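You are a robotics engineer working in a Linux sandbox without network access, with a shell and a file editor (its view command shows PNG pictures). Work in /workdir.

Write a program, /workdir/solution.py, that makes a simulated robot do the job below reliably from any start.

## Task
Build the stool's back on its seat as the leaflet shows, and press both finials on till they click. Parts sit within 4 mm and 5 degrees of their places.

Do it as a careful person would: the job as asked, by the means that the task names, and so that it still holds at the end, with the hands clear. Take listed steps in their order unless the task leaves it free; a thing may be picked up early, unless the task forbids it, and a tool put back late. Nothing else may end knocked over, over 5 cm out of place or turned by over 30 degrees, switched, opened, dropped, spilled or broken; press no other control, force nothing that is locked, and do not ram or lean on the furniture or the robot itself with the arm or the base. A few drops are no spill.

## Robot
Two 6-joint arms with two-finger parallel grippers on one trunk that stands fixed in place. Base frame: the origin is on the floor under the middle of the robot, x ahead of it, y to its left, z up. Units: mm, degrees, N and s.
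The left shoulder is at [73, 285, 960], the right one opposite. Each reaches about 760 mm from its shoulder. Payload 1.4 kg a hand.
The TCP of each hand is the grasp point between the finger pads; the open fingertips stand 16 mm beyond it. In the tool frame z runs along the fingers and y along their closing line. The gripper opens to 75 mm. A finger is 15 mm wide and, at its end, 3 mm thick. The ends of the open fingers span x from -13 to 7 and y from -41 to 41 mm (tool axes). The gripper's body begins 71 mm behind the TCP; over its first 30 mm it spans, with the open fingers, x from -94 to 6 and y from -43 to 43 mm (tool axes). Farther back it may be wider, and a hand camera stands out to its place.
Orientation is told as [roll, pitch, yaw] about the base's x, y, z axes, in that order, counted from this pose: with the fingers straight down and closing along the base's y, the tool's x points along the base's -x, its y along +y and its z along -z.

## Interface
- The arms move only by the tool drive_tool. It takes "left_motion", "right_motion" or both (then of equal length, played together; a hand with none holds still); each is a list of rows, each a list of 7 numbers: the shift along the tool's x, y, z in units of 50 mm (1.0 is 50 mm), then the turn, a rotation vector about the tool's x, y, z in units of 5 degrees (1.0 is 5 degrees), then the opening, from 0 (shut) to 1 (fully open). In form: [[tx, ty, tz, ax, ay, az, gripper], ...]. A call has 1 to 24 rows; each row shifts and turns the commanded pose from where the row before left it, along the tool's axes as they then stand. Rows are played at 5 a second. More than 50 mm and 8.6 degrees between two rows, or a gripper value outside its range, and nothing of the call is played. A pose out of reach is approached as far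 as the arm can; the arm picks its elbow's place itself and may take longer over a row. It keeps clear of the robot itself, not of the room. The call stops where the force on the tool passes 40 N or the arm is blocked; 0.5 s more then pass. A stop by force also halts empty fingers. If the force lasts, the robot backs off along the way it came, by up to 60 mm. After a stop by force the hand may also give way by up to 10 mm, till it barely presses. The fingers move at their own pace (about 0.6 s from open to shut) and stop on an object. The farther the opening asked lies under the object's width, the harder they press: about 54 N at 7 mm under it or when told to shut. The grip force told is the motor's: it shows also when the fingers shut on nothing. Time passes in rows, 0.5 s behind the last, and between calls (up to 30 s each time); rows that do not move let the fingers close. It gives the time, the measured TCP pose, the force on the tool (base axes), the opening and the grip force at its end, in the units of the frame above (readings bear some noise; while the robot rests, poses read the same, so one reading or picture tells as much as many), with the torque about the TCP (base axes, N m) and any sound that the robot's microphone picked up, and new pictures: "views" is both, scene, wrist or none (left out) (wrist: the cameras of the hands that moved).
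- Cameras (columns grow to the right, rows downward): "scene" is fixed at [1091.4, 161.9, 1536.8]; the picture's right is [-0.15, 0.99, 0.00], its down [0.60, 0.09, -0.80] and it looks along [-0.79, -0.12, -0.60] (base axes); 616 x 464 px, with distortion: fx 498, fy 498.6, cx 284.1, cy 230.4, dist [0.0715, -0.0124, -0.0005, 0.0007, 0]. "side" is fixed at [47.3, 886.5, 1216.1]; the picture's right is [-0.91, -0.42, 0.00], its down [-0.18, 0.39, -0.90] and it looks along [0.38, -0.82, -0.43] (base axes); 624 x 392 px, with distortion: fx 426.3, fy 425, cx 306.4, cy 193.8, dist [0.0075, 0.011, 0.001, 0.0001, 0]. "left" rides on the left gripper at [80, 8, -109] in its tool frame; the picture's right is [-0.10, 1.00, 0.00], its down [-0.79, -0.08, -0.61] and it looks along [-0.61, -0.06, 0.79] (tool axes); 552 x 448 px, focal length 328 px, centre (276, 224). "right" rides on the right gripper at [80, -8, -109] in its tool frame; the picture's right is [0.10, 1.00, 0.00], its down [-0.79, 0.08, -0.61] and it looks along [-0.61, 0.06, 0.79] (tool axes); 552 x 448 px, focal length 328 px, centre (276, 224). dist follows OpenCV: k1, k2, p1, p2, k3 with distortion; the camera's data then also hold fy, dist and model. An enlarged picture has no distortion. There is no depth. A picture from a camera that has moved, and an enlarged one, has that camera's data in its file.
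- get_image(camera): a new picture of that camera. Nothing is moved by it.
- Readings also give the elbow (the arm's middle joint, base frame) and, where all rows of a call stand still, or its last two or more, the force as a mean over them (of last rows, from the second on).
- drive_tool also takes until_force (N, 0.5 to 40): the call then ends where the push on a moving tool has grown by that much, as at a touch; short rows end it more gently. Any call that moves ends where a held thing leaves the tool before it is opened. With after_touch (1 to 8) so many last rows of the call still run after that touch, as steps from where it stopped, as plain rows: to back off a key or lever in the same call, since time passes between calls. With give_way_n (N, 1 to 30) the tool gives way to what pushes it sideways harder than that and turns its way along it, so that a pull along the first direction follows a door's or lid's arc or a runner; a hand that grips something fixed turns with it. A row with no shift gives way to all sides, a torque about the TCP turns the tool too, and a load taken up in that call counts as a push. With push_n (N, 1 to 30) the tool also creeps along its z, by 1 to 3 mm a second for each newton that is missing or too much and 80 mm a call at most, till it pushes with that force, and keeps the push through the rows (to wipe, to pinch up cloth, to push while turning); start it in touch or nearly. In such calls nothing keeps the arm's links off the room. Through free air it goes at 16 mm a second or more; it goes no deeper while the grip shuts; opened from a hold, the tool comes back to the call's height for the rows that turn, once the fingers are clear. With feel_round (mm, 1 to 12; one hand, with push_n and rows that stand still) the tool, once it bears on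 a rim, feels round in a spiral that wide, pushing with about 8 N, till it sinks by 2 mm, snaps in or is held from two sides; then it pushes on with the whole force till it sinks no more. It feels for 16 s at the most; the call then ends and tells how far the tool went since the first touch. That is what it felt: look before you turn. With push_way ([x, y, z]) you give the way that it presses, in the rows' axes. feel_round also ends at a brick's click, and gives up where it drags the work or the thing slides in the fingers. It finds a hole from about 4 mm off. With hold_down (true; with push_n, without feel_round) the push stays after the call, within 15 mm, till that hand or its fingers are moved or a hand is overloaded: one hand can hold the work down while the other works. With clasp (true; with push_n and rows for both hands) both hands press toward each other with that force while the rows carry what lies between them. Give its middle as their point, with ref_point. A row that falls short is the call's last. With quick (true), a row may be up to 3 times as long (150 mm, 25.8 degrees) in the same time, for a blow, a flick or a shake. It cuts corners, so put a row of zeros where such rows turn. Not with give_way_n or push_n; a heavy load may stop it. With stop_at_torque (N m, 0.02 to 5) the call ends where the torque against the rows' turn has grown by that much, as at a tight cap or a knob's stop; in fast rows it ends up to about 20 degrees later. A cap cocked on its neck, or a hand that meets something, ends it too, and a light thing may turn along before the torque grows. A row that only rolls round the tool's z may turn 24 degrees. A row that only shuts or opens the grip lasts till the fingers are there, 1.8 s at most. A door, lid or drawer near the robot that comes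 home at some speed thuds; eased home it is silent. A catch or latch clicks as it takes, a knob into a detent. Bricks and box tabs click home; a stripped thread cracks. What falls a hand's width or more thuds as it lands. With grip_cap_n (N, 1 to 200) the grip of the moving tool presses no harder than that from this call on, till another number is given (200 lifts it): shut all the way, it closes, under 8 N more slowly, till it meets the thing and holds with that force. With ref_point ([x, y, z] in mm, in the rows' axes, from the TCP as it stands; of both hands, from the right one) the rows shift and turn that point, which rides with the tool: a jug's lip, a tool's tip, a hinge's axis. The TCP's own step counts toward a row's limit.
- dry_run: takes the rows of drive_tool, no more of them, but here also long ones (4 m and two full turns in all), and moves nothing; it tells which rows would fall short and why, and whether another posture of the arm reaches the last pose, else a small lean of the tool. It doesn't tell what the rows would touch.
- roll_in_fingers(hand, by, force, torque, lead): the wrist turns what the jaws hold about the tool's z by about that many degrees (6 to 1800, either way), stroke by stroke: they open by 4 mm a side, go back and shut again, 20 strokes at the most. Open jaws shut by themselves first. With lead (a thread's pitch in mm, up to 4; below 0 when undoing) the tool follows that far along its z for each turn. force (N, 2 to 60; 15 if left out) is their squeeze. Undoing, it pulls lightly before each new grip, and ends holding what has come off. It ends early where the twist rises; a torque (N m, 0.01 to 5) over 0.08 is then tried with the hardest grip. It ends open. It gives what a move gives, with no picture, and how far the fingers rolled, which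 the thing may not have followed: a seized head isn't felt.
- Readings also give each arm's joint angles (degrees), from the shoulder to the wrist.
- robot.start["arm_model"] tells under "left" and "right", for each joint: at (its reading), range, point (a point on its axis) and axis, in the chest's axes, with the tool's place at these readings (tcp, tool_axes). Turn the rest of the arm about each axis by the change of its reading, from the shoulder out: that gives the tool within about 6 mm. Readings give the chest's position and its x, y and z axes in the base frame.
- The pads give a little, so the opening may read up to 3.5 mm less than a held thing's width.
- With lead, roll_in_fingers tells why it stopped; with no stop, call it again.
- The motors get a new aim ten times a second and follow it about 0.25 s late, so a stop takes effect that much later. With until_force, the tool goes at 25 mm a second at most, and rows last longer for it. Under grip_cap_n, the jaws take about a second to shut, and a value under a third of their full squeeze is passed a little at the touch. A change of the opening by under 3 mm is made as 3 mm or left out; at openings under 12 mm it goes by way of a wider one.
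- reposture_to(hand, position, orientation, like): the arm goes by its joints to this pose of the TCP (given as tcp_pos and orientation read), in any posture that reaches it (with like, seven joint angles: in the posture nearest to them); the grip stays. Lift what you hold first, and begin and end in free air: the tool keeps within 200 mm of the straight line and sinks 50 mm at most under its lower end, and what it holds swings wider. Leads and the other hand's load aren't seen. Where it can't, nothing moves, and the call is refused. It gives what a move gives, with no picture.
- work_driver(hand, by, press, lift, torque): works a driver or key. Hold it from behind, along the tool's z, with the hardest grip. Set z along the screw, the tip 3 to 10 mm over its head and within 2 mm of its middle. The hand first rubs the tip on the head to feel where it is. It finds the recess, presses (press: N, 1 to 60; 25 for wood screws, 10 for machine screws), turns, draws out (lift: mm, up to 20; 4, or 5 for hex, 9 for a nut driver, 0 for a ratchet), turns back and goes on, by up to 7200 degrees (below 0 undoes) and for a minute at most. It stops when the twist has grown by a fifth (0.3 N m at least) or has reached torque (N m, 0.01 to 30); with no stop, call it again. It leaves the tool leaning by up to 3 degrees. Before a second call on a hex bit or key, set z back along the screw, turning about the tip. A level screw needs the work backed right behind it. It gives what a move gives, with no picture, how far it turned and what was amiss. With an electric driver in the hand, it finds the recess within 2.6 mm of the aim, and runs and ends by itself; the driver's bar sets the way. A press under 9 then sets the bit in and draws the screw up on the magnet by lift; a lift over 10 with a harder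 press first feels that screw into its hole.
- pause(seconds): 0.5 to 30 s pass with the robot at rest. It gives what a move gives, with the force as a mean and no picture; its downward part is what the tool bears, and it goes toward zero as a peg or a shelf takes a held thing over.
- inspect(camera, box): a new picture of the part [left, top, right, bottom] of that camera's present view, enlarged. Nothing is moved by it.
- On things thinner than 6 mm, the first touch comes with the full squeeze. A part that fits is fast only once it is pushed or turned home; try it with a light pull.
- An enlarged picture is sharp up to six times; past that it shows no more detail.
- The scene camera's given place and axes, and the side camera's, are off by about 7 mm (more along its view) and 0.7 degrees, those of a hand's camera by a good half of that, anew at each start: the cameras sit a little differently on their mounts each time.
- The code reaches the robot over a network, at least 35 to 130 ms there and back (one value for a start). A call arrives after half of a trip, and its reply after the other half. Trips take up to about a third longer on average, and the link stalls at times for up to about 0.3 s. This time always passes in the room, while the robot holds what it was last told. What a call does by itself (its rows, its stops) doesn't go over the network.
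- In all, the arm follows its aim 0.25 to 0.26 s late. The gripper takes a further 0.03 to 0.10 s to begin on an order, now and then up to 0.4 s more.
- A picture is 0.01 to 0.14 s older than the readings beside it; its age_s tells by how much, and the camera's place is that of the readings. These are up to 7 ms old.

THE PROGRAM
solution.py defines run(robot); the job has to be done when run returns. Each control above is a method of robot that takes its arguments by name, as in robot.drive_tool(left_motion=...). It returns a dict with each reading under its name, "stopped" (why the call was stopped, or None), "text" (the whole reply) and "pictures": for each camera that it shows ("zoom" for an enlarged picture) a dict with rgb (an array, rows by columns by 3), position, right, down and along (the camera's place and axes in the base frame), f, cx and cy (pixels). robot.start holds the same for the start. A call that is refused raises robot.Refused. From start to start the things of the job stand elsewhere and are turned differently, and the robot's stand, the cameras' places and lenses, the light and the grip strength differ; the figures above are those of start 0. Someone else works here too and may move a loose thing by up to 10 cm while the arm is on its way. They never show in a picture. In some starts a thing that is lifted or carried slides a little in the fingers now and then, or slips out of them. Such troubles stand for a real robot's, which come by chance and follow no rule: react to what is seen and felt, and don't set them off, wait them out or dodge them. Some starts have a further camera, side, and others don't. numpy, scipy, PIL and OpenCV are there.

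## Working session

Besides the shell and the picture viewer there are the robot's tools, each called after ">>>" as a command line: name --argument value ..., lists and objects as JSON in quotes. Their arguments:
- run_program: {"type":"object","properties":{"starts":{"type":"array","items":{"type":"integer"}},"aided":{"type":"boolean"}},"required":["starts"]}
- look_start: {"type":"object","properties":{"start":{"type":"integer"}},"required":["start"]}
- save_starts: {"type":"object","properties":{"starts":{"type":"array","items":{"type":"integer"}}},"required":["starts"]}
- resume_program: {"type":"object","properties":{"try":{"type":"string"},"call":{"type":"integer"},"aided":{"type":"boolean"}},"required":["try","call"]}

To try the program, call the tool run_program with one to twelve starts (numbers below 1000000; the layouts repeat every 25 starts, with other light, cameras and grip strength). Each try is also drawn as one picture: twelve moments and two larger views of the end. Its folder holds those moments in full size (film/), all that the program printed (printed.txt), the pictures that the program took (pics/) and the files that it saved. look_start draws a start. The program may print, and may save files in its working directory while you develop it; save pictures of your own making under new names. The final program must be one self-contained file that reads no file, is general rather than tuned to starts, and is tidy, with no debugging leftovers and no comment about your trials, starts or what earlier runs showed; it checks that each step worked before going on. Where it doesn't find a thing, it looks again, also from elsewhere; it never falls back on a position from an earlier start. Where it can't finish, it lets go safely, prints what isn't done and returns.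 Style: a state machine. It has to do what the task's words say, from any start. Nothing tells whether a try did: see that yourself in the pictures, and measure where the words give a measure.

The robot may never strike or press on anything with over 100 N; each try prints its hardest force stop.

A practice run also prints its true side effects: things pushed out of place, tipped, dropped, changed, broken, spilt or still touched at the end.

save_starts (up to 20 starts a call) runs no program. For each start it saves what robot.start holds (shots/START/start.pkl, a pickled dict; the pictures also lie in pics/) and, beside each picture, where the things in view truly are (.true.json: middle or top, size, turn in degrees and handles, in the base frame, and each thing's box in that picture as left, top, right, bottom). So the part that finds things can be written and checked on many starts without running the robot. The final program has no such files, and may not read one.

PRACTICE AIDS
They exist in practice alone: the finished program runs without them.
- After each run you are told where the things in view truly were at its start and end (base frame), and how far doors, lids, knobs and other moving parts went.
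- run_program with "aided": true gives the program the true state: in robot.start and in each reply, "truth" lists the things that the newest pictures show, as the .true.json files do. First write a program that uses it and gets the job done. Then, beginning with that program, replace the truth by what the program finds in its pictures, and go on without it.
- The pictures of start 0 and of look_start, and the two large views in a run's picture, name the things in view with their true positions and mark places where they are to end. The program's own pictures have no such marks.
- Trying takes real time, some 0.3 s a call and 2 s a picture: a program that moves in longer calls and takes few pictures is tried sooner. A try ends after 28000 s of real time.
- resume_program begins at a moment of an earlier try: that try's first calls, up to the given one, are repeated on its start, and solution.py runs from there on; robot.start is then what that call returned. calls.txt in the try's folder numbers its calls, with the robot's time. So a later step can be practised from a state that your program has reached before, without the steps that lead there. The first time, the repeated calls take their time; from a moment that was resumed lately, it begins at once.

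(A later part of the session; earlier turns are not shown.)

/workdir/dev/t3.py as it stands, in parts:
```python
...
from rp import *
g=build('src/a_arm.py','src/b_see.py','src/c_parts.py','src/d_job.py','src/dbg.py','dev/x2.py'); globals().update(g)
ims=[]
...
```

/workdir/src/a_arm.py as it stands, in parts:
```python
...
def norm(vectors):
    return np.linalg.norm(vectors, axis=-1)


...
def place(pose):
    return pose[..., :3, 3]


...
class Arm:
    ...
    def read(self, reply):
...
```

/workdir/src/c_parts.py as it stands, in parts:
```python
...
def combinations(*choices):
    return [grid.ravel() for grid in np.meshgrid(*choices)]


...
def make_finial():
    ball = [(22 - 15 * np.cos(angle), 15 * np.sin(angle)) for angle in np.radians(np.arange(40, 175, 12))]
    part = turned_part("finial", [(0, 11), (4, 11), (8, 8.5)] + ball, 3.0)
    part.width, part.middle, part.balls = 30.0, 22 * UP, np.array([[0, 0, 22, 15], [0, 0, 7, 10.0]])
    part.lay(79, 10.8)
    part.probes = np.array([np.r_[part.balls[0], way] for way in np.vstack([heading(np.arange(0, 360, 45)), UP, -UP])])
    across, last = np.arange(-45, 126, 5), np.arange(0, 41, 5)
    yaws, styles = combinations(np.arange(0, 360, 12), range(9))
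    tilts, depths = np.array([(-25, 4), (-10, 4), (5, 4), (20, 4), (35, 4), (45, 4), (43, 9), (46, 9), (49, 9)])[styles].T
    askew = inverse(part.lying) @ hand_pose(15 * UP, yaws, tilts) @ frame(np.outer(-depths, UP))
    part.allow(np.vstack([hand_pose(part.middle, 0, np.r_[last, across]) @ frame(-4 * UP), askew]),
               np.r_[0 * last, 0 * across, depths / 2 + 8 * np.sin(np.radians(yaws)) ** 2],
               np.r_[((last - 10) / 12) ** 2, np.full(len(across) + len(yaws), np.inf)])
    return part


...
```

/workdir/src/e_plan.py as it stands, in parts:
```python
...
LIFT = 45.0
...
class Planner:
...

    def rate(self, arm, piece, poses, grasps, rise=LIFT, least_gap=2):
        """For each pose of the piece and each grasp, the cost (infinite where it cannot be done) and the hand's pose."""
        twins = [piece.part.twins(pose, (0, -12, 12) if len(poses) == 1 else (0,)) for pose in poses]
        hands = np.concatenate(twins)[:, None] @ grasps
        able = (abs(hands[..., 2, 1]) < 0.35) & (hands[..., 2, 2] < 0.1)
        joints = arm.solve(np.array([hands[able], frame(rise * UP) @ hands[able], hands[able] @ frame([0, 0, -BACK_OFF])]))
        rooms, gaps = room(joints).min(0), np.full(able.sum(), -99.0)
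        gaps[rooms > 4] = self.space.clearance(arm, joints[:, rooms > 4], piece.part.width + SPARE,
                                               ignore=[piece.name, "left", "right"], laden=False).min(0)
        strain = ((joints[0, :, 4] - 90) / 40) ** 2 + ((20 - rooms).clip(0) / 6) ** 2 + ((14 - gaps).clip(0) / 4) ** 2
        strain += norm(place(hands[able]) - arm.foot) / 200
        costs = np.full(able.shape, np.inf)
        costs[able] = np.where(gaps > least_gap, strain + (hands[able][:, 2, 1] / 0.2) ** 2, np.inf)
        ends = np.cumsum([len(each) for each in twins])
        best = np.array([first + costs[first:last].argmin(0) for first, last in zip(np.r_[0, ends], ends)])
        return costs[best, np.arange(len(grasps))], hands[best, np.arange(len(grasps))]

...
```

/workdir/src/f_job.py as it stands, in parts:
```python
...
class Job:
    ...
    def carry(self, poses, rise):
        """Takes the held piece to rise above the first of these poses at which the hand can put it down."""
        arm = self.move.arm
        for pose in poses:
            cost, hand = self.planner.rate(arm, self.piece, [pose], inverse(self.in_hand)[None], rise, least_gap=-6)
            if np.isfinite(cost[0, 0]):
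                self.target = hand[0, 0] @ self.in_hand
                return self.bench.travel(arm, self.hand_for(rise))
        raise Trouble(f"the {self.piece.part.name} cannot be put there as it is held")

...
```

```bash
cd /workdir && python - <<'E'
p='src/e_plan.py'; s=open(p).read()
s=s.replace("def rate(self, arm, piece, poses, grasps, rise=LIFT, least_gap=2):","def rate(self, arm, piece, poses, grasps, rise=LIFT):")
s=s.replace("strain += norm(place(hands[able]) - arm.foot) / 200\n","strain += norm(place(hands[able]) - arm.foot) / 200 + 40 * (gaps < 2)\n")
s=s.replace("np.where(gaps > least_gap,","np.where(gaps > -6,")
open(p,'w').write(s)
p='src/f_job.py'; s=open(p).read()
s=s.replace("[None], rise, least_gap=-6)","[None], rise)")
open(p,'w').write(s)
p='src/c_parts.py'; s=open(p).read()
s=s.replace('''    yaws, styles = combinations(np.arange(0, 360, 12), range(9))
    tilts, depths = np.array([(-25, 4), (-10, 4), (5, 4), (20, 4), (35, 4), (45, 4), (43, 9), (46, 9), (49, 9)])[styles].T
''','''    styles = np.array([(-25, 4), (-10, 4), (5, 4), (20, 4), (35, 4), (45, 4), (43, 9), (46, 9), (49, 9), (44, 12), (46, 12)])
    yaws, numbers = combinations(np.arange(0, 360, 12), range(len(styles)))
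    tilts, depths = styles[numbers].T
''')
open(p,'w').write(s)
E
export OMP_NUM_THREADS=1; (timeout 570 python tools/kin.py 20 6 17 fin v > tmp/k1.txt 2>&1 &) ; timeout 570 python tools/kin.py 20 11 2 4 flip fin v > tmp/k2.txt 2>&1; sleep 5; cat tmp/k1.txt tmp/k2.txt
```

```text
right finial no. 10 [ 284. -353.  -13.] cost 70 tilt 44 head 0 (array([-112., -105.,   15.]), 79)
right finial no. 10 [-112. -105.   15.] cost 24 tilt 54 head 40 (array([-112., -105.,   22.]), 0)
left finial no. 10 [-112. -105.   22.] cost 5 tilt 20 head -45 left finial
right finial no. 11 [ -87. -438.  -13.] cost 28 tilt 44 head 43 (array([-112., -105.,   22.]), 0)
right finial no. 11 [-112. -105.   22.] cost 8 tilt 30 head 45 right finial
20 (0, 0) placed 11 rF70* rF24* lF5 rF28* rF8 t 189 cpu 21 
right finial no. 10 [ 112. -479.  -13.] cost 42 tilt 0 head 25 (array([-112., -105.,   15.]), 79)
left finial no. 10 [-112. -105.   15.] cost 23 tilt 48 head -60 (array([-112.,  105.,   22.]), 0)
left finial no. 10 [-112.  105.   22.] cost 4 tilt 15 head -37 left finial
right finial no. 11 [ -61. -379.  -13.] cost 55 tilt 20 head 4 (array([-112., -105.,   15.]), 79)
left finial no. 11 [-112. -105.   15.] cost 24 tilt 48 head -60 (array([-112.,  105.,   22.]), 0)
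right finial no. 11 [-112.  105.   22.] cost 6 tilt 20 head 59 right finial
6 (0, 1) placed 11 rF42* lF23* lF4 rF55* lF24* rF6 t 223 cpu 29 
right finial no. 10 [-135. -316.  -13.] cost 44 tilt -10 head 18 (array([-112., -105.,   15.]), 79)
left finial no. 10 [-112. -105.   15.] cost 22 tilt 44 head -60 (array([-112.,  105.,   22.]), 0)
left finial no. 10 [-112.  105.   22.] cost 4 tilt 15 head -37 left finial
right finial no. 11 [ -91. -437.  -13.] cost 46 tilt 5 head 20 (array([-112., -105.,   15.]), 79)
left finial no. 11 [-112. -105.   15.] cost 23 tilt 43 head -60 (array([-112.,  105.,   22.]), 0)
left finial no. 11 [-112.  105.   22.] cost 5 tilt 19 head -45 right finial
17 (1, 0) placed 11 rF44* lF22* lF4 rF46* lF23* lF5 t 213 cpu 26 
right finial no. 10 [ 287. -359.  -13.] cost 110 tilt 54 head 27 (array([-112., -105.,   15.]), 79)
right finial no. 10 [-112. -105.   15.] cost 25 tilt -18 head -40 (array([-112.,  -35.,   22.]), 0)
left finial no. 10 [-112.  -35.   22.] cost 5 tilt 20 head -37 left finial
right finial no. 11 [ -82. -434.  -13.] cost 27 tilt -18 head 44 (array([-112., -105.,   22.]), 0)
right finial no. 11 [-112. -105.   22.] cost 8 tilt 30 head 45 right finial
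20 (1, 1) placed 11 rF110* rF25* lF5 rF27* rF8 t 185 cpu 21 
right finial no. 10 [-109. -195.  -13.] cost 52 tilt 45 head 48 (array([-112., -105.,   15.]), 79)
left finial no. 10 [-112. -105.   15.] cost 23 tilt 54 head -40 (array([-112.,  105.,   22.]), 0)
left finial no. 10 [-112.  105.   22.] cost 5 tilt 20 head -22 left finial
right finial no. 11 [ 259. -208.  -13.] cost 55 tilt 49 head -20 (array([-112.,  -35.,   15.]), 79)
left finial no. 11 [-112.  -35.   15.] cost 27 tilt -19 head 20 (array([-112., -105.,   22.]), 0)
right finial no. 11 [-112. -105.   22.] cost 8 tilt 30 head 45 right finial
11 (0, 0) placed 11 rF52* lF23* lF5 rF55* lF27* rF8 t 219 cpu 29 
left finial no. 10 [ -25. -206.  -13.] cost 48 tilt 35 head -64 (array([-112.,  105.,   15.]), 79)
left finial no. 10 [-112.  105.   15.] cost 23 tilt -28 head -59 (array([-112., -105.,   22.]), 0)
left finial no. 10 [-112. -105.   22.] cost 4 tilt 15 head -52 left finial
right finial no. 11 [ -35. -485.  -13.] cost 25 tilt 39 head -31 (array([-112., -105.,   22.]), 0)
right finial no. 11 [-112. -105.   22.] cost 6 tilt 25 head 52 right finial
2 (1, 0) placed 11 lF48* lF23* lF4 rF25* rF6 t 194 cpu 22 
right finial no. 10 [  -5. -204.  -13.] cost 46 tilt 41 head -248 (array([-112., -105.,   22.]), 0)
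left finial no. 10 [-112. -105.   22.] cost 5 tilt 20 head -45 left finial
right finial no. 11 [-115. -279.  -13.] cost 27 tilt -28 head -97 (array([-112., -105.,   22.]), 0)
right finial no. 11 [-112. -105.   22.] cost 8 tilt 30 head 45 right finial
4 (1, 1) placed 11 rF46* lF5 rF27* rF8 t 163 cpu 12 
```

```bash
cd /workdir && wc -l src/*.py && cat src/a_arm.py
```

```text
  507 src/a_arm.py
  225 src/b_see.py
  319 src/c_parts.py
  162 src/d_bench.py
  119 src/dbg.py
  139 src/e_plan.py
  400 src/f_job.py
 1871 total
"""Builds the stool's back: six spindles, two posts, the rail and two finials.

Places are in the seat's frame (mm, degrees): the origin is the middle of the arc of holes, on the
seat's top, and x points to the arc's crown. The holes also serve as the pattern on which each arm
learns how far its readings are off. Parts are found by fitting their outlines to the pictures of
the two hand cameras.
"""

from collections import Counter
from contextlib import suppress

import cv2
import numpy as np
from scipy.spatial.distance import cdist
from scipy.spatial.transform import Rotation


class Trouble(Exception):
    """A step did not work; the state machine decides what follows."""


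# ---------------------------------------------------------------------------------------- geometry

UP = np.array([0.0, 0.0, 1.0])
CHANCE = np.random.default_rng(1)


def norm(vectors):
    return np.linalg.norm(vectors, axis=-1)


def unit(vectors):
    return vectors / (norm(vectors)[..., None] + 1e-12)


def heading(degrees):
    angle = np.radians(degrees)
    return np.stack([np.cos(angle), np.sin(angle), 0 * angle], -1)


def bearing(vectors):
    return np.degrees(np.arctan2(vectors[..., 1], vectors[..., 0]))


def wrap(degrees):
    return (degrees + 180) % 360 - 180


def frame(origin=(0, 0, 0), turn=(0, 0, 0), axes=None):
    """4 x 4 poses from origins and either rotation vectors or axes (columns)."""
    if axes is None:
        turn = np.asarray(turn, float)
        axes = Rotation.from_rotvec(np.radians(turn.reshape(-1, 3))).as_matrix().reshape(turn.shape + (3,))
    origin = np.asarray(origin, float)
    pose = np.zeros(np.broadcast_shapes(origin.shape[:-1], axes.shape[:-2]) + (4, 4))
    pose[..., :3, :3], pose[..., :3, 3], pose[..., 3, 3] = axes, origin, 1
    return pose


def place(pose):
    return pose[..., :3, 3]


def turn_of(pose):
    return Rotation.from_matrix(pose[..., :3, :3]).as_rotvec(degrees=True)


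def inverse(pose):
    return np.linalg.inv(pose)


def apply(pose, points):
    return points @ np.swapaxes(pose[..., :3, :3], -1, -2) + place(pose)[..., None, :]


def at(pose, point):
    return pose[..., :3, :3] @ np.asarray(point, float) + place(pose)


def lean(pose):
    return np.degrees(np.arccos(np.clip(pose[..., 2, 2], -1, 1)))


def spun(yaw):
    return frame(turn=np.multiply.outer(yaw, UP))


def hand_pose(point, yaw, tilt):
    """The fingers point down, raised by tilt toward the heading yaw."""
    return frame(point) @ spun(yaw) @ frame(turn=np.multiply.outer(180 - np.asarray(tilt), [0, 1, 0]))


def moved_balls(pose, balls):
    """Balls are rows of x, y, z and radius."""
    centres = apply(pose, balls[:, :3])
    return np.concatenate([centres, np.broadcast_to(balls[:, 3:], centres.shape[:-1] + (1,))], -1)


# -------------------------------------------------------------------------------------------- arms

JOINT_LOW = np.array([-148.0, -88, 17, -88, 2, -118])
JOINT_HIGH = np.array([173.0, 118, 175, 88, 178, 118])
FRICTION = np.array([0.22, 1.25, 0.65, 0.75, 0.55, 0.55])  # how far a sliding joint trails its aim
LEAST_SLIDE = np.array([0.55, 0.8, 0.8, 0.8, 0.9, 0.9])   # a way that surely takes up a joint's play
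STIFFNESS = np.array([24.0, 24, 24, 3, 3, 3])              # N mm for a degree, a degree
FULL_OPENING = 75.0
BACK_OFF = 50.0                                            # how far from a grasp the hand takes its last look
TABLE = -28.0
FINGERTIP = np.array([6.0, 0.0, 15.5])                    # the corner that the hand's camera sees
SHOULDERS = {"left": np.array([60.0, 300, 960]), "right": np.array([60.0, -300, 960])}
FIRST_LOOK = np.array([430.0, 50, 770])                   # the middle of the bench, in the base frame

# An arm's errors: joint zeros, its place, the camera's shift and turn, sag and play of the joints.
ZERO, SHIFT, LENS_SHIFT, LENS_TURN, SAG, PLAY = (slice(*ends) for ends in
                                                 [(0, 6), (6, 9), (9, 12), (12, 15), (15, 18), (18, 24)])
ERROR_SPREAD = np.r_[[2.0] * 6, [18.0] * 3, [4.0] * 3, [0.45] * 3, 0.6, 0.6, 0.3, [0.08] * 6]
VIEW_SPREAD = np.r_[[0.08] * 6, [0.4] * 3, np.zeros(15)]  # what changes from picture to picture
USUAL_PLAY = -np.array([0.1, 0.05, 0.0, 0.05, 0.1, 0.1])

FINGER_SHAPE = np.array([  # x, z and thickness, in the tool's frame
    [3, 13, 4], [-3, 13, 4], [-9, 7, 4], [3, 2, 5], [-15, -3, 5], [2, -12, 7], [-10, -15, 7], [-24, -17, 7],
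    [0, -28, 12], [-18, -32, 12], [-35, -32, 11], [-2, -45, 17], [-25, -50, 17], [-50, -50, 15],
    [-4, -61, 21], [-30, -62, 21], [-55, -62, 21], [-78, -63, 18]], float)
PALM_BALLS = np.array([[x, y, -87, 18] for x in (-78, -44, -10) for y in (-30, 0, 30)]
                      + [[-44, 0, -125, 32], [-44, 0, -160, 36], [-85, 0, -175, 40]], float)


def hand_balls(opening, lens=(80, 0, -109)):
    """The hand and its camera as balls in the tool's frame; the two fingers come first, row by row."""
    x, z, thickness = np.repeat(FINGER_SHAPE, 2, 0).T
    y = (opening + thickness) / 2 * np.tile([1, -1], len(FINGER_SHAPE))
    camera = np.add(lens, [3, 0, -4])
    stalk = [np.r_[camera + share * (np.array([-14, 0, -140]) - camera), 7] for share in (0.3, 0.55)]
    return np.vstack([np.c_[x, y, z, thickness / 2], PALM_BALLS, np.r_[camera, 17], *stalk])


def chain(side, joints):
    """The tool's pose and the shoulder, elbow and wrist, measured from the arm's foot."""
    q = np.moveaxis(np.radians(joints), -1, 0)[..., None]
    out = heading(joints[..., 0] * side)
    across = np.cross(UP, out)

    def pitched(angle):
        return np.sin(angle) * out + np.cos(angle) * UP

    shoulder = 20 * out
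    elbow = shoulder + 264 * pitched(q[1])
    wrist = elbow + 245 * pitched(q[1] + q[2]) + 60 * pitched(q[1] + q[2] - np.pi / 2)
    pitch = q[1] + q[2] + q[3]
    under = pitched(pitch + np.pi / 2)
    z = np.sin(q[4]) * pitched(pitch) + side * np.cos(q[4]) * across
    x = np.cos(q[5]) * under + side * np.sin(q[5]) * np.cross(z, under)
    tcp = wrist + 74 * pitched(pitch) + 166.3 * z + 44 * x
    return frame(tcp, axes=np.stack([x, np.cross(z, x), z], -1)), (shoulder, elbow, wrist)


def unchain(side, pose):
    """Joint angles for poses measured from the arm's foot; NaN where they are out of reach."""
    x, z = pose[..., :3, 0], pose[..., :3, 2]
    knuckle = place(pose) - 166.3 * z - 44 * x
    out = heading(bearing(knuckle))
    pitch = np.arctan2((z * out).sum(-1), z[..., 2]) % (2 * np.pi)
    reach = (knuckle * out).sum(-1) - 20 - 74 * np.sin(pitch)
    rise = knuckle[..., 2] - 74 * np.cos(pitch)
    forearm = np.hypot(245, 60)
    with np.errstate(invalid="ignore"):
        bend = np.arccos((reach ** 2 + rise ** 2 - 264 ** 2 - forearm ** 2) / (2 * 264 * forearm))
    lift = np.arctan2(reach, rise) - np.arctan2(forearm * np.sin(bend), 264 + forearm * np.cos(bend))
    elbow = bend + np.arctan2(60, 245)
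    under = np.cos(pitch)[..., None] * out - np.sin(pitch)[..., None] * UP
    swivel = np.arccos(np.clip(side * (z * np.cross(UP, out)).sum(-1), -1, 1))
    roll = np.arctan2((x * np.cross(z, under)).sum(-1), (x * under).sum(-1))
    swing = np.radians(bearing(out))
    return np.degrees(np.stack([swing * side, lift, elbow, pitch - lift - elbow, swivel, roll * side], -1))


def room(joints):
    """Degrees left to the nearest joint limit; negative where the pose is out of reach."""
    return np.nan_to_num(np.minimum(joints - JOINT_LOW, JOINT_HIGH - joints).min(-1), nan=-99)


def weight_on(joints):
    """The share of their greatest load that the three pitching joints bear."""
    levers = np.sin(np.radians(np.cumsum(joints[..., 1:4], -1)))
    return levers @ np.array([[0.46, 0, 0], [0.4, 0.75, 0], [0.14, 0.25, 1]])


def read_pose(reply, name):
    axes = Rotation.from_euler("xyz", reply[name + "_orientation"], degrees=True).as_matrix()
    return frame(reply[name + "_tcp_pos"], axes=axes * [-1, 1, -1])


def picture_pose(picture):
    axes = np.array([picture["right"], picture["down"], picture["along"]]).T
    return frame(picture["position"], axes=Rotation.from_matrix(axes).as_matrix())


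class Arm:
    """One arm: what it reads, how far that is off, and its motions, which are planned in joint angles."""

    def __init__(self, robot, name):
        self.robot, self.name = robot, name
        self.side = 1 if name == "right" else -1
        self.mount = inverse(read_pose(robot.start, name)) @ picture_pose(robot.start["pictures"][name])
        self.expected = np.zeros(len(ERROR_SPREAD))
        self.expected[SHIFT], self.expected[PLAY] = SHOULDERS[name] - FIRST_LOOK, USUAL_PLAY
        self.spread = ERROR_SPREAD.copy()
        self.error, self.doubt = self.expected.copy(), np.diag(self.spread ** 2)
        self.sightings, self.white, self.learnt = [], np.ones(3), False
        self.play, self.bias = np.zeros(6), np.zeros(6)
        self.load, self.ahead = np.zeros((0, 4)), np.zeros((0, 6))  # balls in the hand; postures soon to be taken
        self.joints, self.heard = None, ""
        self.read(robot.start)
        self.aim, self.opening = self.joints, min(self.width, FULL_OPENING)

    def read(self, reply):
        joints = self.joints_at(read_pose(reply, self.name))
        if np.isnan(joints).any():
            joints = np.delete(np.array(reply[self.name + "_joint angles"], float), 2)
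        if self.joints is not None:
            self.play = np.clip(self.play + (joints - self.joints) / 0.15, -1, 1)
        self.joints, self.width, self.reply = joints, reply[self.name + "_width"], reply
        self.heard += str(reply.get("heard") or "")

    def joints_at(self, reading):
        return unchain(self.side, frame(-SHOULDERS[self.name]) @ reading)

    def true_joints(self, joints, play, error):
        sag = np.insert(weight_on(joints) * error[..., SAG], [0, 3, 3], 0, -1)
        return joints + error[..., ZERO] + sag + play * error[..., PLAY]

    def pose_at(self, joints, play=0, error=None):
        """The tool's true pose at these readings."""
        error = self.error if error is None else error
        return frame(error[..., SHIFT]) @ chain(self.side, self.true_joints(joints, play, error))[0]

    def lens(self, error=None):
        """The camera's true pose on the tool."""
        error = self.error if error is None else error
        return frame(turn=error[..., LENS_TURN]) @ frame(error[..., LENS_SHIFT]) @ self.mount

    @property
    def pose(self):
        return self.pose_at(self.joints, self.play)

    @property
    def foot(self):
        return self.error[SHIFT]

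    @property
    def gape(self):
        return max(self.opening, self.width)

    @property
    def empty(self):
        return self.width < 5

    def solve(self, pose):
        """The readings at which the tool truly has this pose."""
        true = unchain(self.side, frame(-self.foot) @ pose)
        first = true - self.error[ZERO]
        return first + true - self.true_joints(first, 0, self.error)

    def line(self, start, end, step=8.0):
        """Joint angles along a straight way between two poses."""
        turn = turn_of(end @ inverse(start))
        count = int(max(norm(place(end) - place(start)) / step, norm(turn) / 3)) + 2
        shares = np.linspace(0, 1, count)[:, None]
        axes = frame(turn=shares * turn)[:, :3, :3] @ start[:3, :3]
        return self.solve(frame(place(start) + shares * (place(end) - place(start)), axes=axes))

    def balls(self, joints, opening=None, laden=True):
        """The hand (fingers first), what it holds and the arm, as balls."""
        hand = hand_balls(self.gape if opening is None else opening, place(self.lens()))
        hand = np.vstack([hand, self.load]) if laden else hand
        pose, (shoulder, elbow, wrist) = chain(self.side, self.true_joints(joints, 0, self.error))
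        links = np.stack([(shoulder + 2 * elbow) / 3] + [elbow + (wrist - elbow) * k / 5 for k in range(6)], -2)
        links = np.concatenate([links, np.full(links.shape[:-1] + (1,), 45.0)], -1)
        return np.concatenate([moved_balls(pose, hand), links], -2) + np.r_[self.foot, 0]

    def screen(self):
        """The hand as balls that cover all it hides from a camera."""
        balls = self.balls(self.joints, laden=False)
        balls[:2 * len(FINGER_SHAPE), 3] += 4
        return balls

    def play_rows(self, aims, **options):
        """Sends joint aims, one a row, as the tool's own steps."""
        aims = np.clip(aims, JOINT_LOW + 0.5, JOINT_HIGH - 0.5)
        for first in range(0, len(aims), 24):
            part = aims[first:first + 24]
            poses = chain(self.side, np.vstack([self.aim, part]))[0]
            steps = inverse(poses[:-1]) @ poses[1:]
            rows = np.c_[place(steps) / 50, turn_of(steps) / 5, np.full(len(part), self.opening / FULL_OPENING)]
            self.read(self.robot.drive_tool(**{self.name + "_motion": rows.tolist()}, **options))
            self.aim = part[-1]
            if self.reply["stopped"]:
                self.aim = self.joints
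                raise Trouble(f"the {self.name} arm was stopped: {self.reply['stopped']}")
            if "out of reach" in self.reply["text"]:
                return self.stand()

    def stand(self):
        """Makes the measured pose the commanded one; after a row has fallen short, the latter is not known."""
        position, orientation, joints = (self.reply[f"{self.name}_{key}"] for key in ("tcp_pos", "orientation", "joint angles"))
        self.aim = self.joints
        self.read(self.robot.reposture_to(hand=self.name, position=position, orientation=orientation, like=joints))

    def paced(self, waypoints, speed):
        """Rows that pass the waypoints at up to speed (mm a row), easing in and out."""
        dense = np.vstack([np.linspace(a, b, 12) for a, b in zip(waypoints[:-1], waypoints[1:])])
        poses = chain(self.side, dense)[0]
        steps = inverse(poses[:-1]) @ poses[1:]
        way = np.r_[0, np.cumsum(np.maximum(norm(place(steps)), 5.5 * norm(turn_of(steps))) + 1e-6)]
        count = int(way[-1] / speed) + 3
        paces = np.minimum(1, np.minimum(np.arange(count) + 1, count - np.arange(count)) / 3)
        marks = np.cumsum(paces) / paces.sum() * way[-1]
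        return np.stack([np.interp(marks, way, column) for column in dense.T], -1)

    def drag(self, way):
        return self.bias + FRICTION * np.clip(way / 0.4, -1, 1)

    def sweep(self, waypoints, speed=38):
        """A quick move through free air."""
        ways, self.bias = np.diff(np.vstack([self.joints, waypoints]), axis=0), 0.5 * self.bias
        rows = self.paced(np.vstack([self.aim, waypoints + self.bias + 0.6 * (self.drag(ways) - self.bias)]), speed)
        self.play_rows(rows)
        self.read(self.robot.pause(seconds=1.0))
        if abs(self.joints - waypoints[-1]).max() > 6:
            self.stand()
            raise Trouble(f"the {self.name} arm has not arrived")

    def glide(self, path, speed=10, **options):
        """A slow move that keeps close to its path, because the joints' friction is allowed for."""
        if room(path).min() < 1:
            raise Trouble(f"the {self.name} arm cannot reach along the way")
        rows = self.paced(path, speed)
        ahead = np.vstack([rows[1:], rows[-1:]]) - np.vstack([path[:1], rows[:-1]])
        aims = rows + self.drag(ahead * len(rows) * 0.5)
        self.play_rows(np.vstack([self.paced(np.array([self.aim, aims[0]]), 30), aims[1:], aims[-1], aims[-1]]), **options)

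    def glide_to(self, pose, speed=10, **options):
        self.glide(self.line(self.pose_at(self.joints), pose), speed, **options)

    def approach(self, pose, back, tolerance, points=((0, 0, 0),), tries=3):
        """Comes to a pose from the offset back with all joints sliding; again till the tool's points are in line."""
        goal, start, points = self.solve(pose), self.solve(frame(back) @ pose), np.array(points, float)
        if min(room(goal), room(start)) < 1:
            raise Trouble(f"the {self.name} arm cannot reach the place")
        way = np.where(goal - start > -0.3, 1, -1) * np.maximum(abs(goal - start), LEAST_SLIDE)
        for _ in range(tries):
            run_up = goal - way + self.drag(-way)
            slide = np.linspace(goal - way, goal, 7) + self.drag(way)
            self.play_rows(np.vstack([self.paced(np.array([self.aim, run_up]), 20), run_up, slide, slide[[-1, -1]]]))
            self.bias = np.clip(self.bias + 0.5 * np.clip(goal - self.joints, -1.2, 1.2), -1.5, 1.5)
            misses = apply(self.pose_at(self.joints), points) - apply(pose, points)
            if norm(misses - 0.7 * np.outer(misses @ unit(back), unit(back))).max() < tolerance:
                break

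    def shift(self, way, speed=10):
        self.glide_to(frame(way) @ self.pose_at(self.joints), speed)

    def leave(self, ways, speed):
        """Moves straight by the first of these ways that is within reach."""
        pose = self.pose_at(self.joints)
        paths = [self.line(pose, frame(way) @ pose) for way in ways]
        self.glide(next((path for path in paths if room(path).min() >= 1), paths[0]), speed)

    def rise(self, height):
        self.leave([height * UP, 0.6 * height * UP, 0.3 * height * UP], 7)

    def back_off(self):
        self.leave([-BACK_OFF * self.pose[:3, 2], -0.6 * BACK_OFF * self.pose[:3, 2], BACK_OFF * UP], 12)

    def bend(self, joints, force):
        """How far the joints' aims must lie beyond these angles for the hand to push straight down with force."""
        heights = place(self.pose_at(joints + np.vstack([np.zeros(6), 0.1 * np.eye(6)])))[:, 2]
        return -force * (heights[1:] - heights[0]) / 0.1 / STIFFNESS

    def sink(self, pose, force, **options):
        """Lowers the hand to a pose against a drag that grows to force; unforeseen, that would bend it off its line."""
        path = self.line(self.pose_at(self.joints), pose, 3)
        self.glide(path + np.outer(np.linspace(-0.35, 1, len(path)).clip(0), self.bend(path[-1], force)), 5, **options)

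    def lean_on(self, rest, force):
        """Pushes down with force on what the hand touches at the joint angles rest."""
        bend = self.bend(rest, force)
        self.play_rows(self.paced(np.array([self.aim, rest + bend + self.drag(bend)]), 6))

    def grip(self, opening):
        self.opening = opening
        self.play_rows(np.tile(self.aim, (3, 1)), grip_cap_n=200)


# ------------------------------------------------------------------------------------ free space

def box(low, high, rounding=0.0):
    """An upright box between two corners, with rounded upright edges."""
    return np.array(low, np.float32), np.array(high, np.float32), rounding


def box_distance(points, boxes, reach=80.0):
    x, y, z = np.ascontiguousarray(points.reshape(-1, 3).T, np.float32)
    least = np.full(len(x), reach, np.float32)
    for low, high, rounding in boxes:
        near = np.flatnonzero((z < high[2] + reach) & (x > low[0] - reach) & (x < high[0] + reach)
                              & (y > low[1] - reach) & (y < high[1] + reach))
        along, across, rise = (np.maximum(low[k] - way[near], way[near] - high[k]) for k, way in enumerate((x, y, z)))
        least[near] = np.minimum(least[near], outside(outside(along + rounding, across + rounding) - rounding, rise))
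    return least.reshape(points.shape[:-1])


def outside(a, b):
    """The distance from a corner, given the distances from its two faces."""
    return np.sqrt(np.maximum(a, 0) ** 2 + np.maximum(b, 0) ** 2) + np.minimum(np.maximum(a, b), 0)


def ball_distance(points, groups, reach=80.0):
    flat = points.reshape(-1, 3)
    x, y, z = np.ascontiguousarray(flat.T, np.float32)
    least = np.full(len(flat), reach)
    for balls in groups:
        low, high = (balls[:, :3] - balls[:, 3:]).min(0) - reach, (balls[:, :3] + balls[:, 3:]).max(0) + reach
        near = np.flatnonzero((x > low[0]) & (x < high[0]) & (y > low[1]) & (y < high[1]) & (z > low[2]) & (z < high[2]))
        for some in np.array_split(near, len(near) // 30000 + 1):
            least[some] = np.minimum(least[some], (cdist(flat[some], balls[:, :3]) - balls[:, 3]).min(1))
    return least.reshape(points.shape[:-1])


class Space:
    """What stands in the arms' way, and ways round it."""

    MARGIN = 28.0

    def __init__(self, arms):
        self.arms, self.boxes, self.things = arms, {}, {}

    def ground(self, points):
        """The height of the top on which something would lie at each point."""
        heights = np.full(points.shape[:-1], -np.inf)
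        for low, high, rounding in self.boxes.values():
            if high[2] <= 0:
                over = box_distance(points * [1, 1, 0] + high * UP, [(low, high, rounding)]) <= 0
                heights = np.where(over, np.maximum(heights, high[2]), heights)
        return heights

    def in_sight(self, eye, points, screens, ignore=()):
        """Whether nothing lies between the eye and each point; screens are further groups of balls."""
        ways = eye[..., None, :] - points
        marks = np.minimum(np.r_[2, 6, np.arange(11, 130, 5), np.arange(130, 400, 12)], norm(ways)[..., None] - 30)
        samples = points[..., None, :] + marks[..., None] * unit(ways)[..., None, :]
        boxes = [each for name, each in self.boxes.items() if not name.startswith("unseen")]
        things = [balls * [1, 1, 1, 0.8] for name, balls in self.things.items() if name not in ignore]
        return ((box_distance(samples, boxes, 1.0).min(-1) > -1)
                & (ball_distance(samples[..., 2:, :], screens + things, 1.0).min(-1) > 0))

    def gap(self, balls, ignore=()):
        """For each set of balls that lies on a top, its distance from what stands beside it."""
        things = [thing for name, thing in self.things.items() if name not in ignore]
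        boxes = [each for name, each in self.boxes.items() if name not in ("table", "unseen left", "unseen right")]
        to_boxes = box_distance(balls[..., :3], boxes)
        to_boxes[self.ground(balls[..., :3]) > TABLE] = np.inf
        return (np.minimum(to_boxes, ball_distance(balls[..., :3], things)) - balls[..., 3]).min(-1)

    def clearance(self, arm, joints, opening=None, ignore=(), laden=True):
        """For each set of joint angles, the gap between the arm and what is nearest."""
        balls = arm.balls(joints, opening, laden)
        plinth = box(*(arm.foot - SHOULDERS[arm.name] + np.array([[-200, -500, 0], [168, 500, 915]])))
        column = box(arm.foot - [62, 62, 70], arm.foot + [62, 62, 70], 62)
        boxes = [plinth, column] + [each for name, each in self.boxes.items() if name not in ignore]
        groups = [other.balls(posture) + [0, 0, 0, 20] for other in self.arms
                  if other is not arm and other.name not in ignore for posture in (other.joints, *other.ahead)]
        groups += [thing for name, thing in self.things.items() if name not in ignore]
        to_boxes = box_distance(balls[..., :3], boxes) - balls[..., 3]
        to_boxes[..., :10] *= 3  # the fingertips may come close to a top
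        return np.minimum(to_boxes, ball_distance(balls[..., :3], groups) - balls[..., 3]).min(-1)

    def route(self, arm, goal):
        """Waypoints to the goal: straight if that is clear, else the shortest clear detour."""
        ends = np.array([arm.joints, goal])
        poses, end_gaps = arm.pose_at(ends), self.clearance(arm, ends)

        def slack(vias):
            joints = arm.paced(np.vstack([ends[0], *vias, goal]), 22)
            from_ends = norm(place(arm.pose_at(joints))[:, None] - place(poses))
            need = np.minimum((end_gaps - 3 + 0.15 * from_ends).min(1), self.MARGIN)
            return (self.clearance(arm, joints) - need).min()

        def length(vias):
            return (norm(np.diff(np.vstack([ends[0], *vias, goal]), axis=0) * [8, 8, 6, 3, 3, 1.5])).sum()

        detours = [np.zeros((0, 6))]
        for scale in (20, 40, 70, 100, 140, 180, 230):
            for _ in range(30):
                shifts = scale * (CHANCE.normal(size=(2, 3)) * 0.35 + UP * CHANCE.uniform(0, 1.4, (2, 1)))
                shifts += unit(arm.foot - place(poses)) * scale * CHANCE.uniform(0, 1.2, (2, 1))
                vias = arm.solve(frame(shifts) @ poses)
                vias = vias[(room(vias) > 4) & (CHANCE.random(2) < 0.85)]
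                detours += [vias] if len(vias) else []
        best = -np.inf, None
        for vias in sorted(detours, key=length):
            best = max(best, (slack(vias), vias), key=lambda pair: pair[0])
            if best[0] >= 0:
                break
        if best[0] < -0.4 * self.MARGIN:
            raise Trouble(f"the {arm.name} arm finds no clear way")
        return np.vstack([best[1], goal])
```

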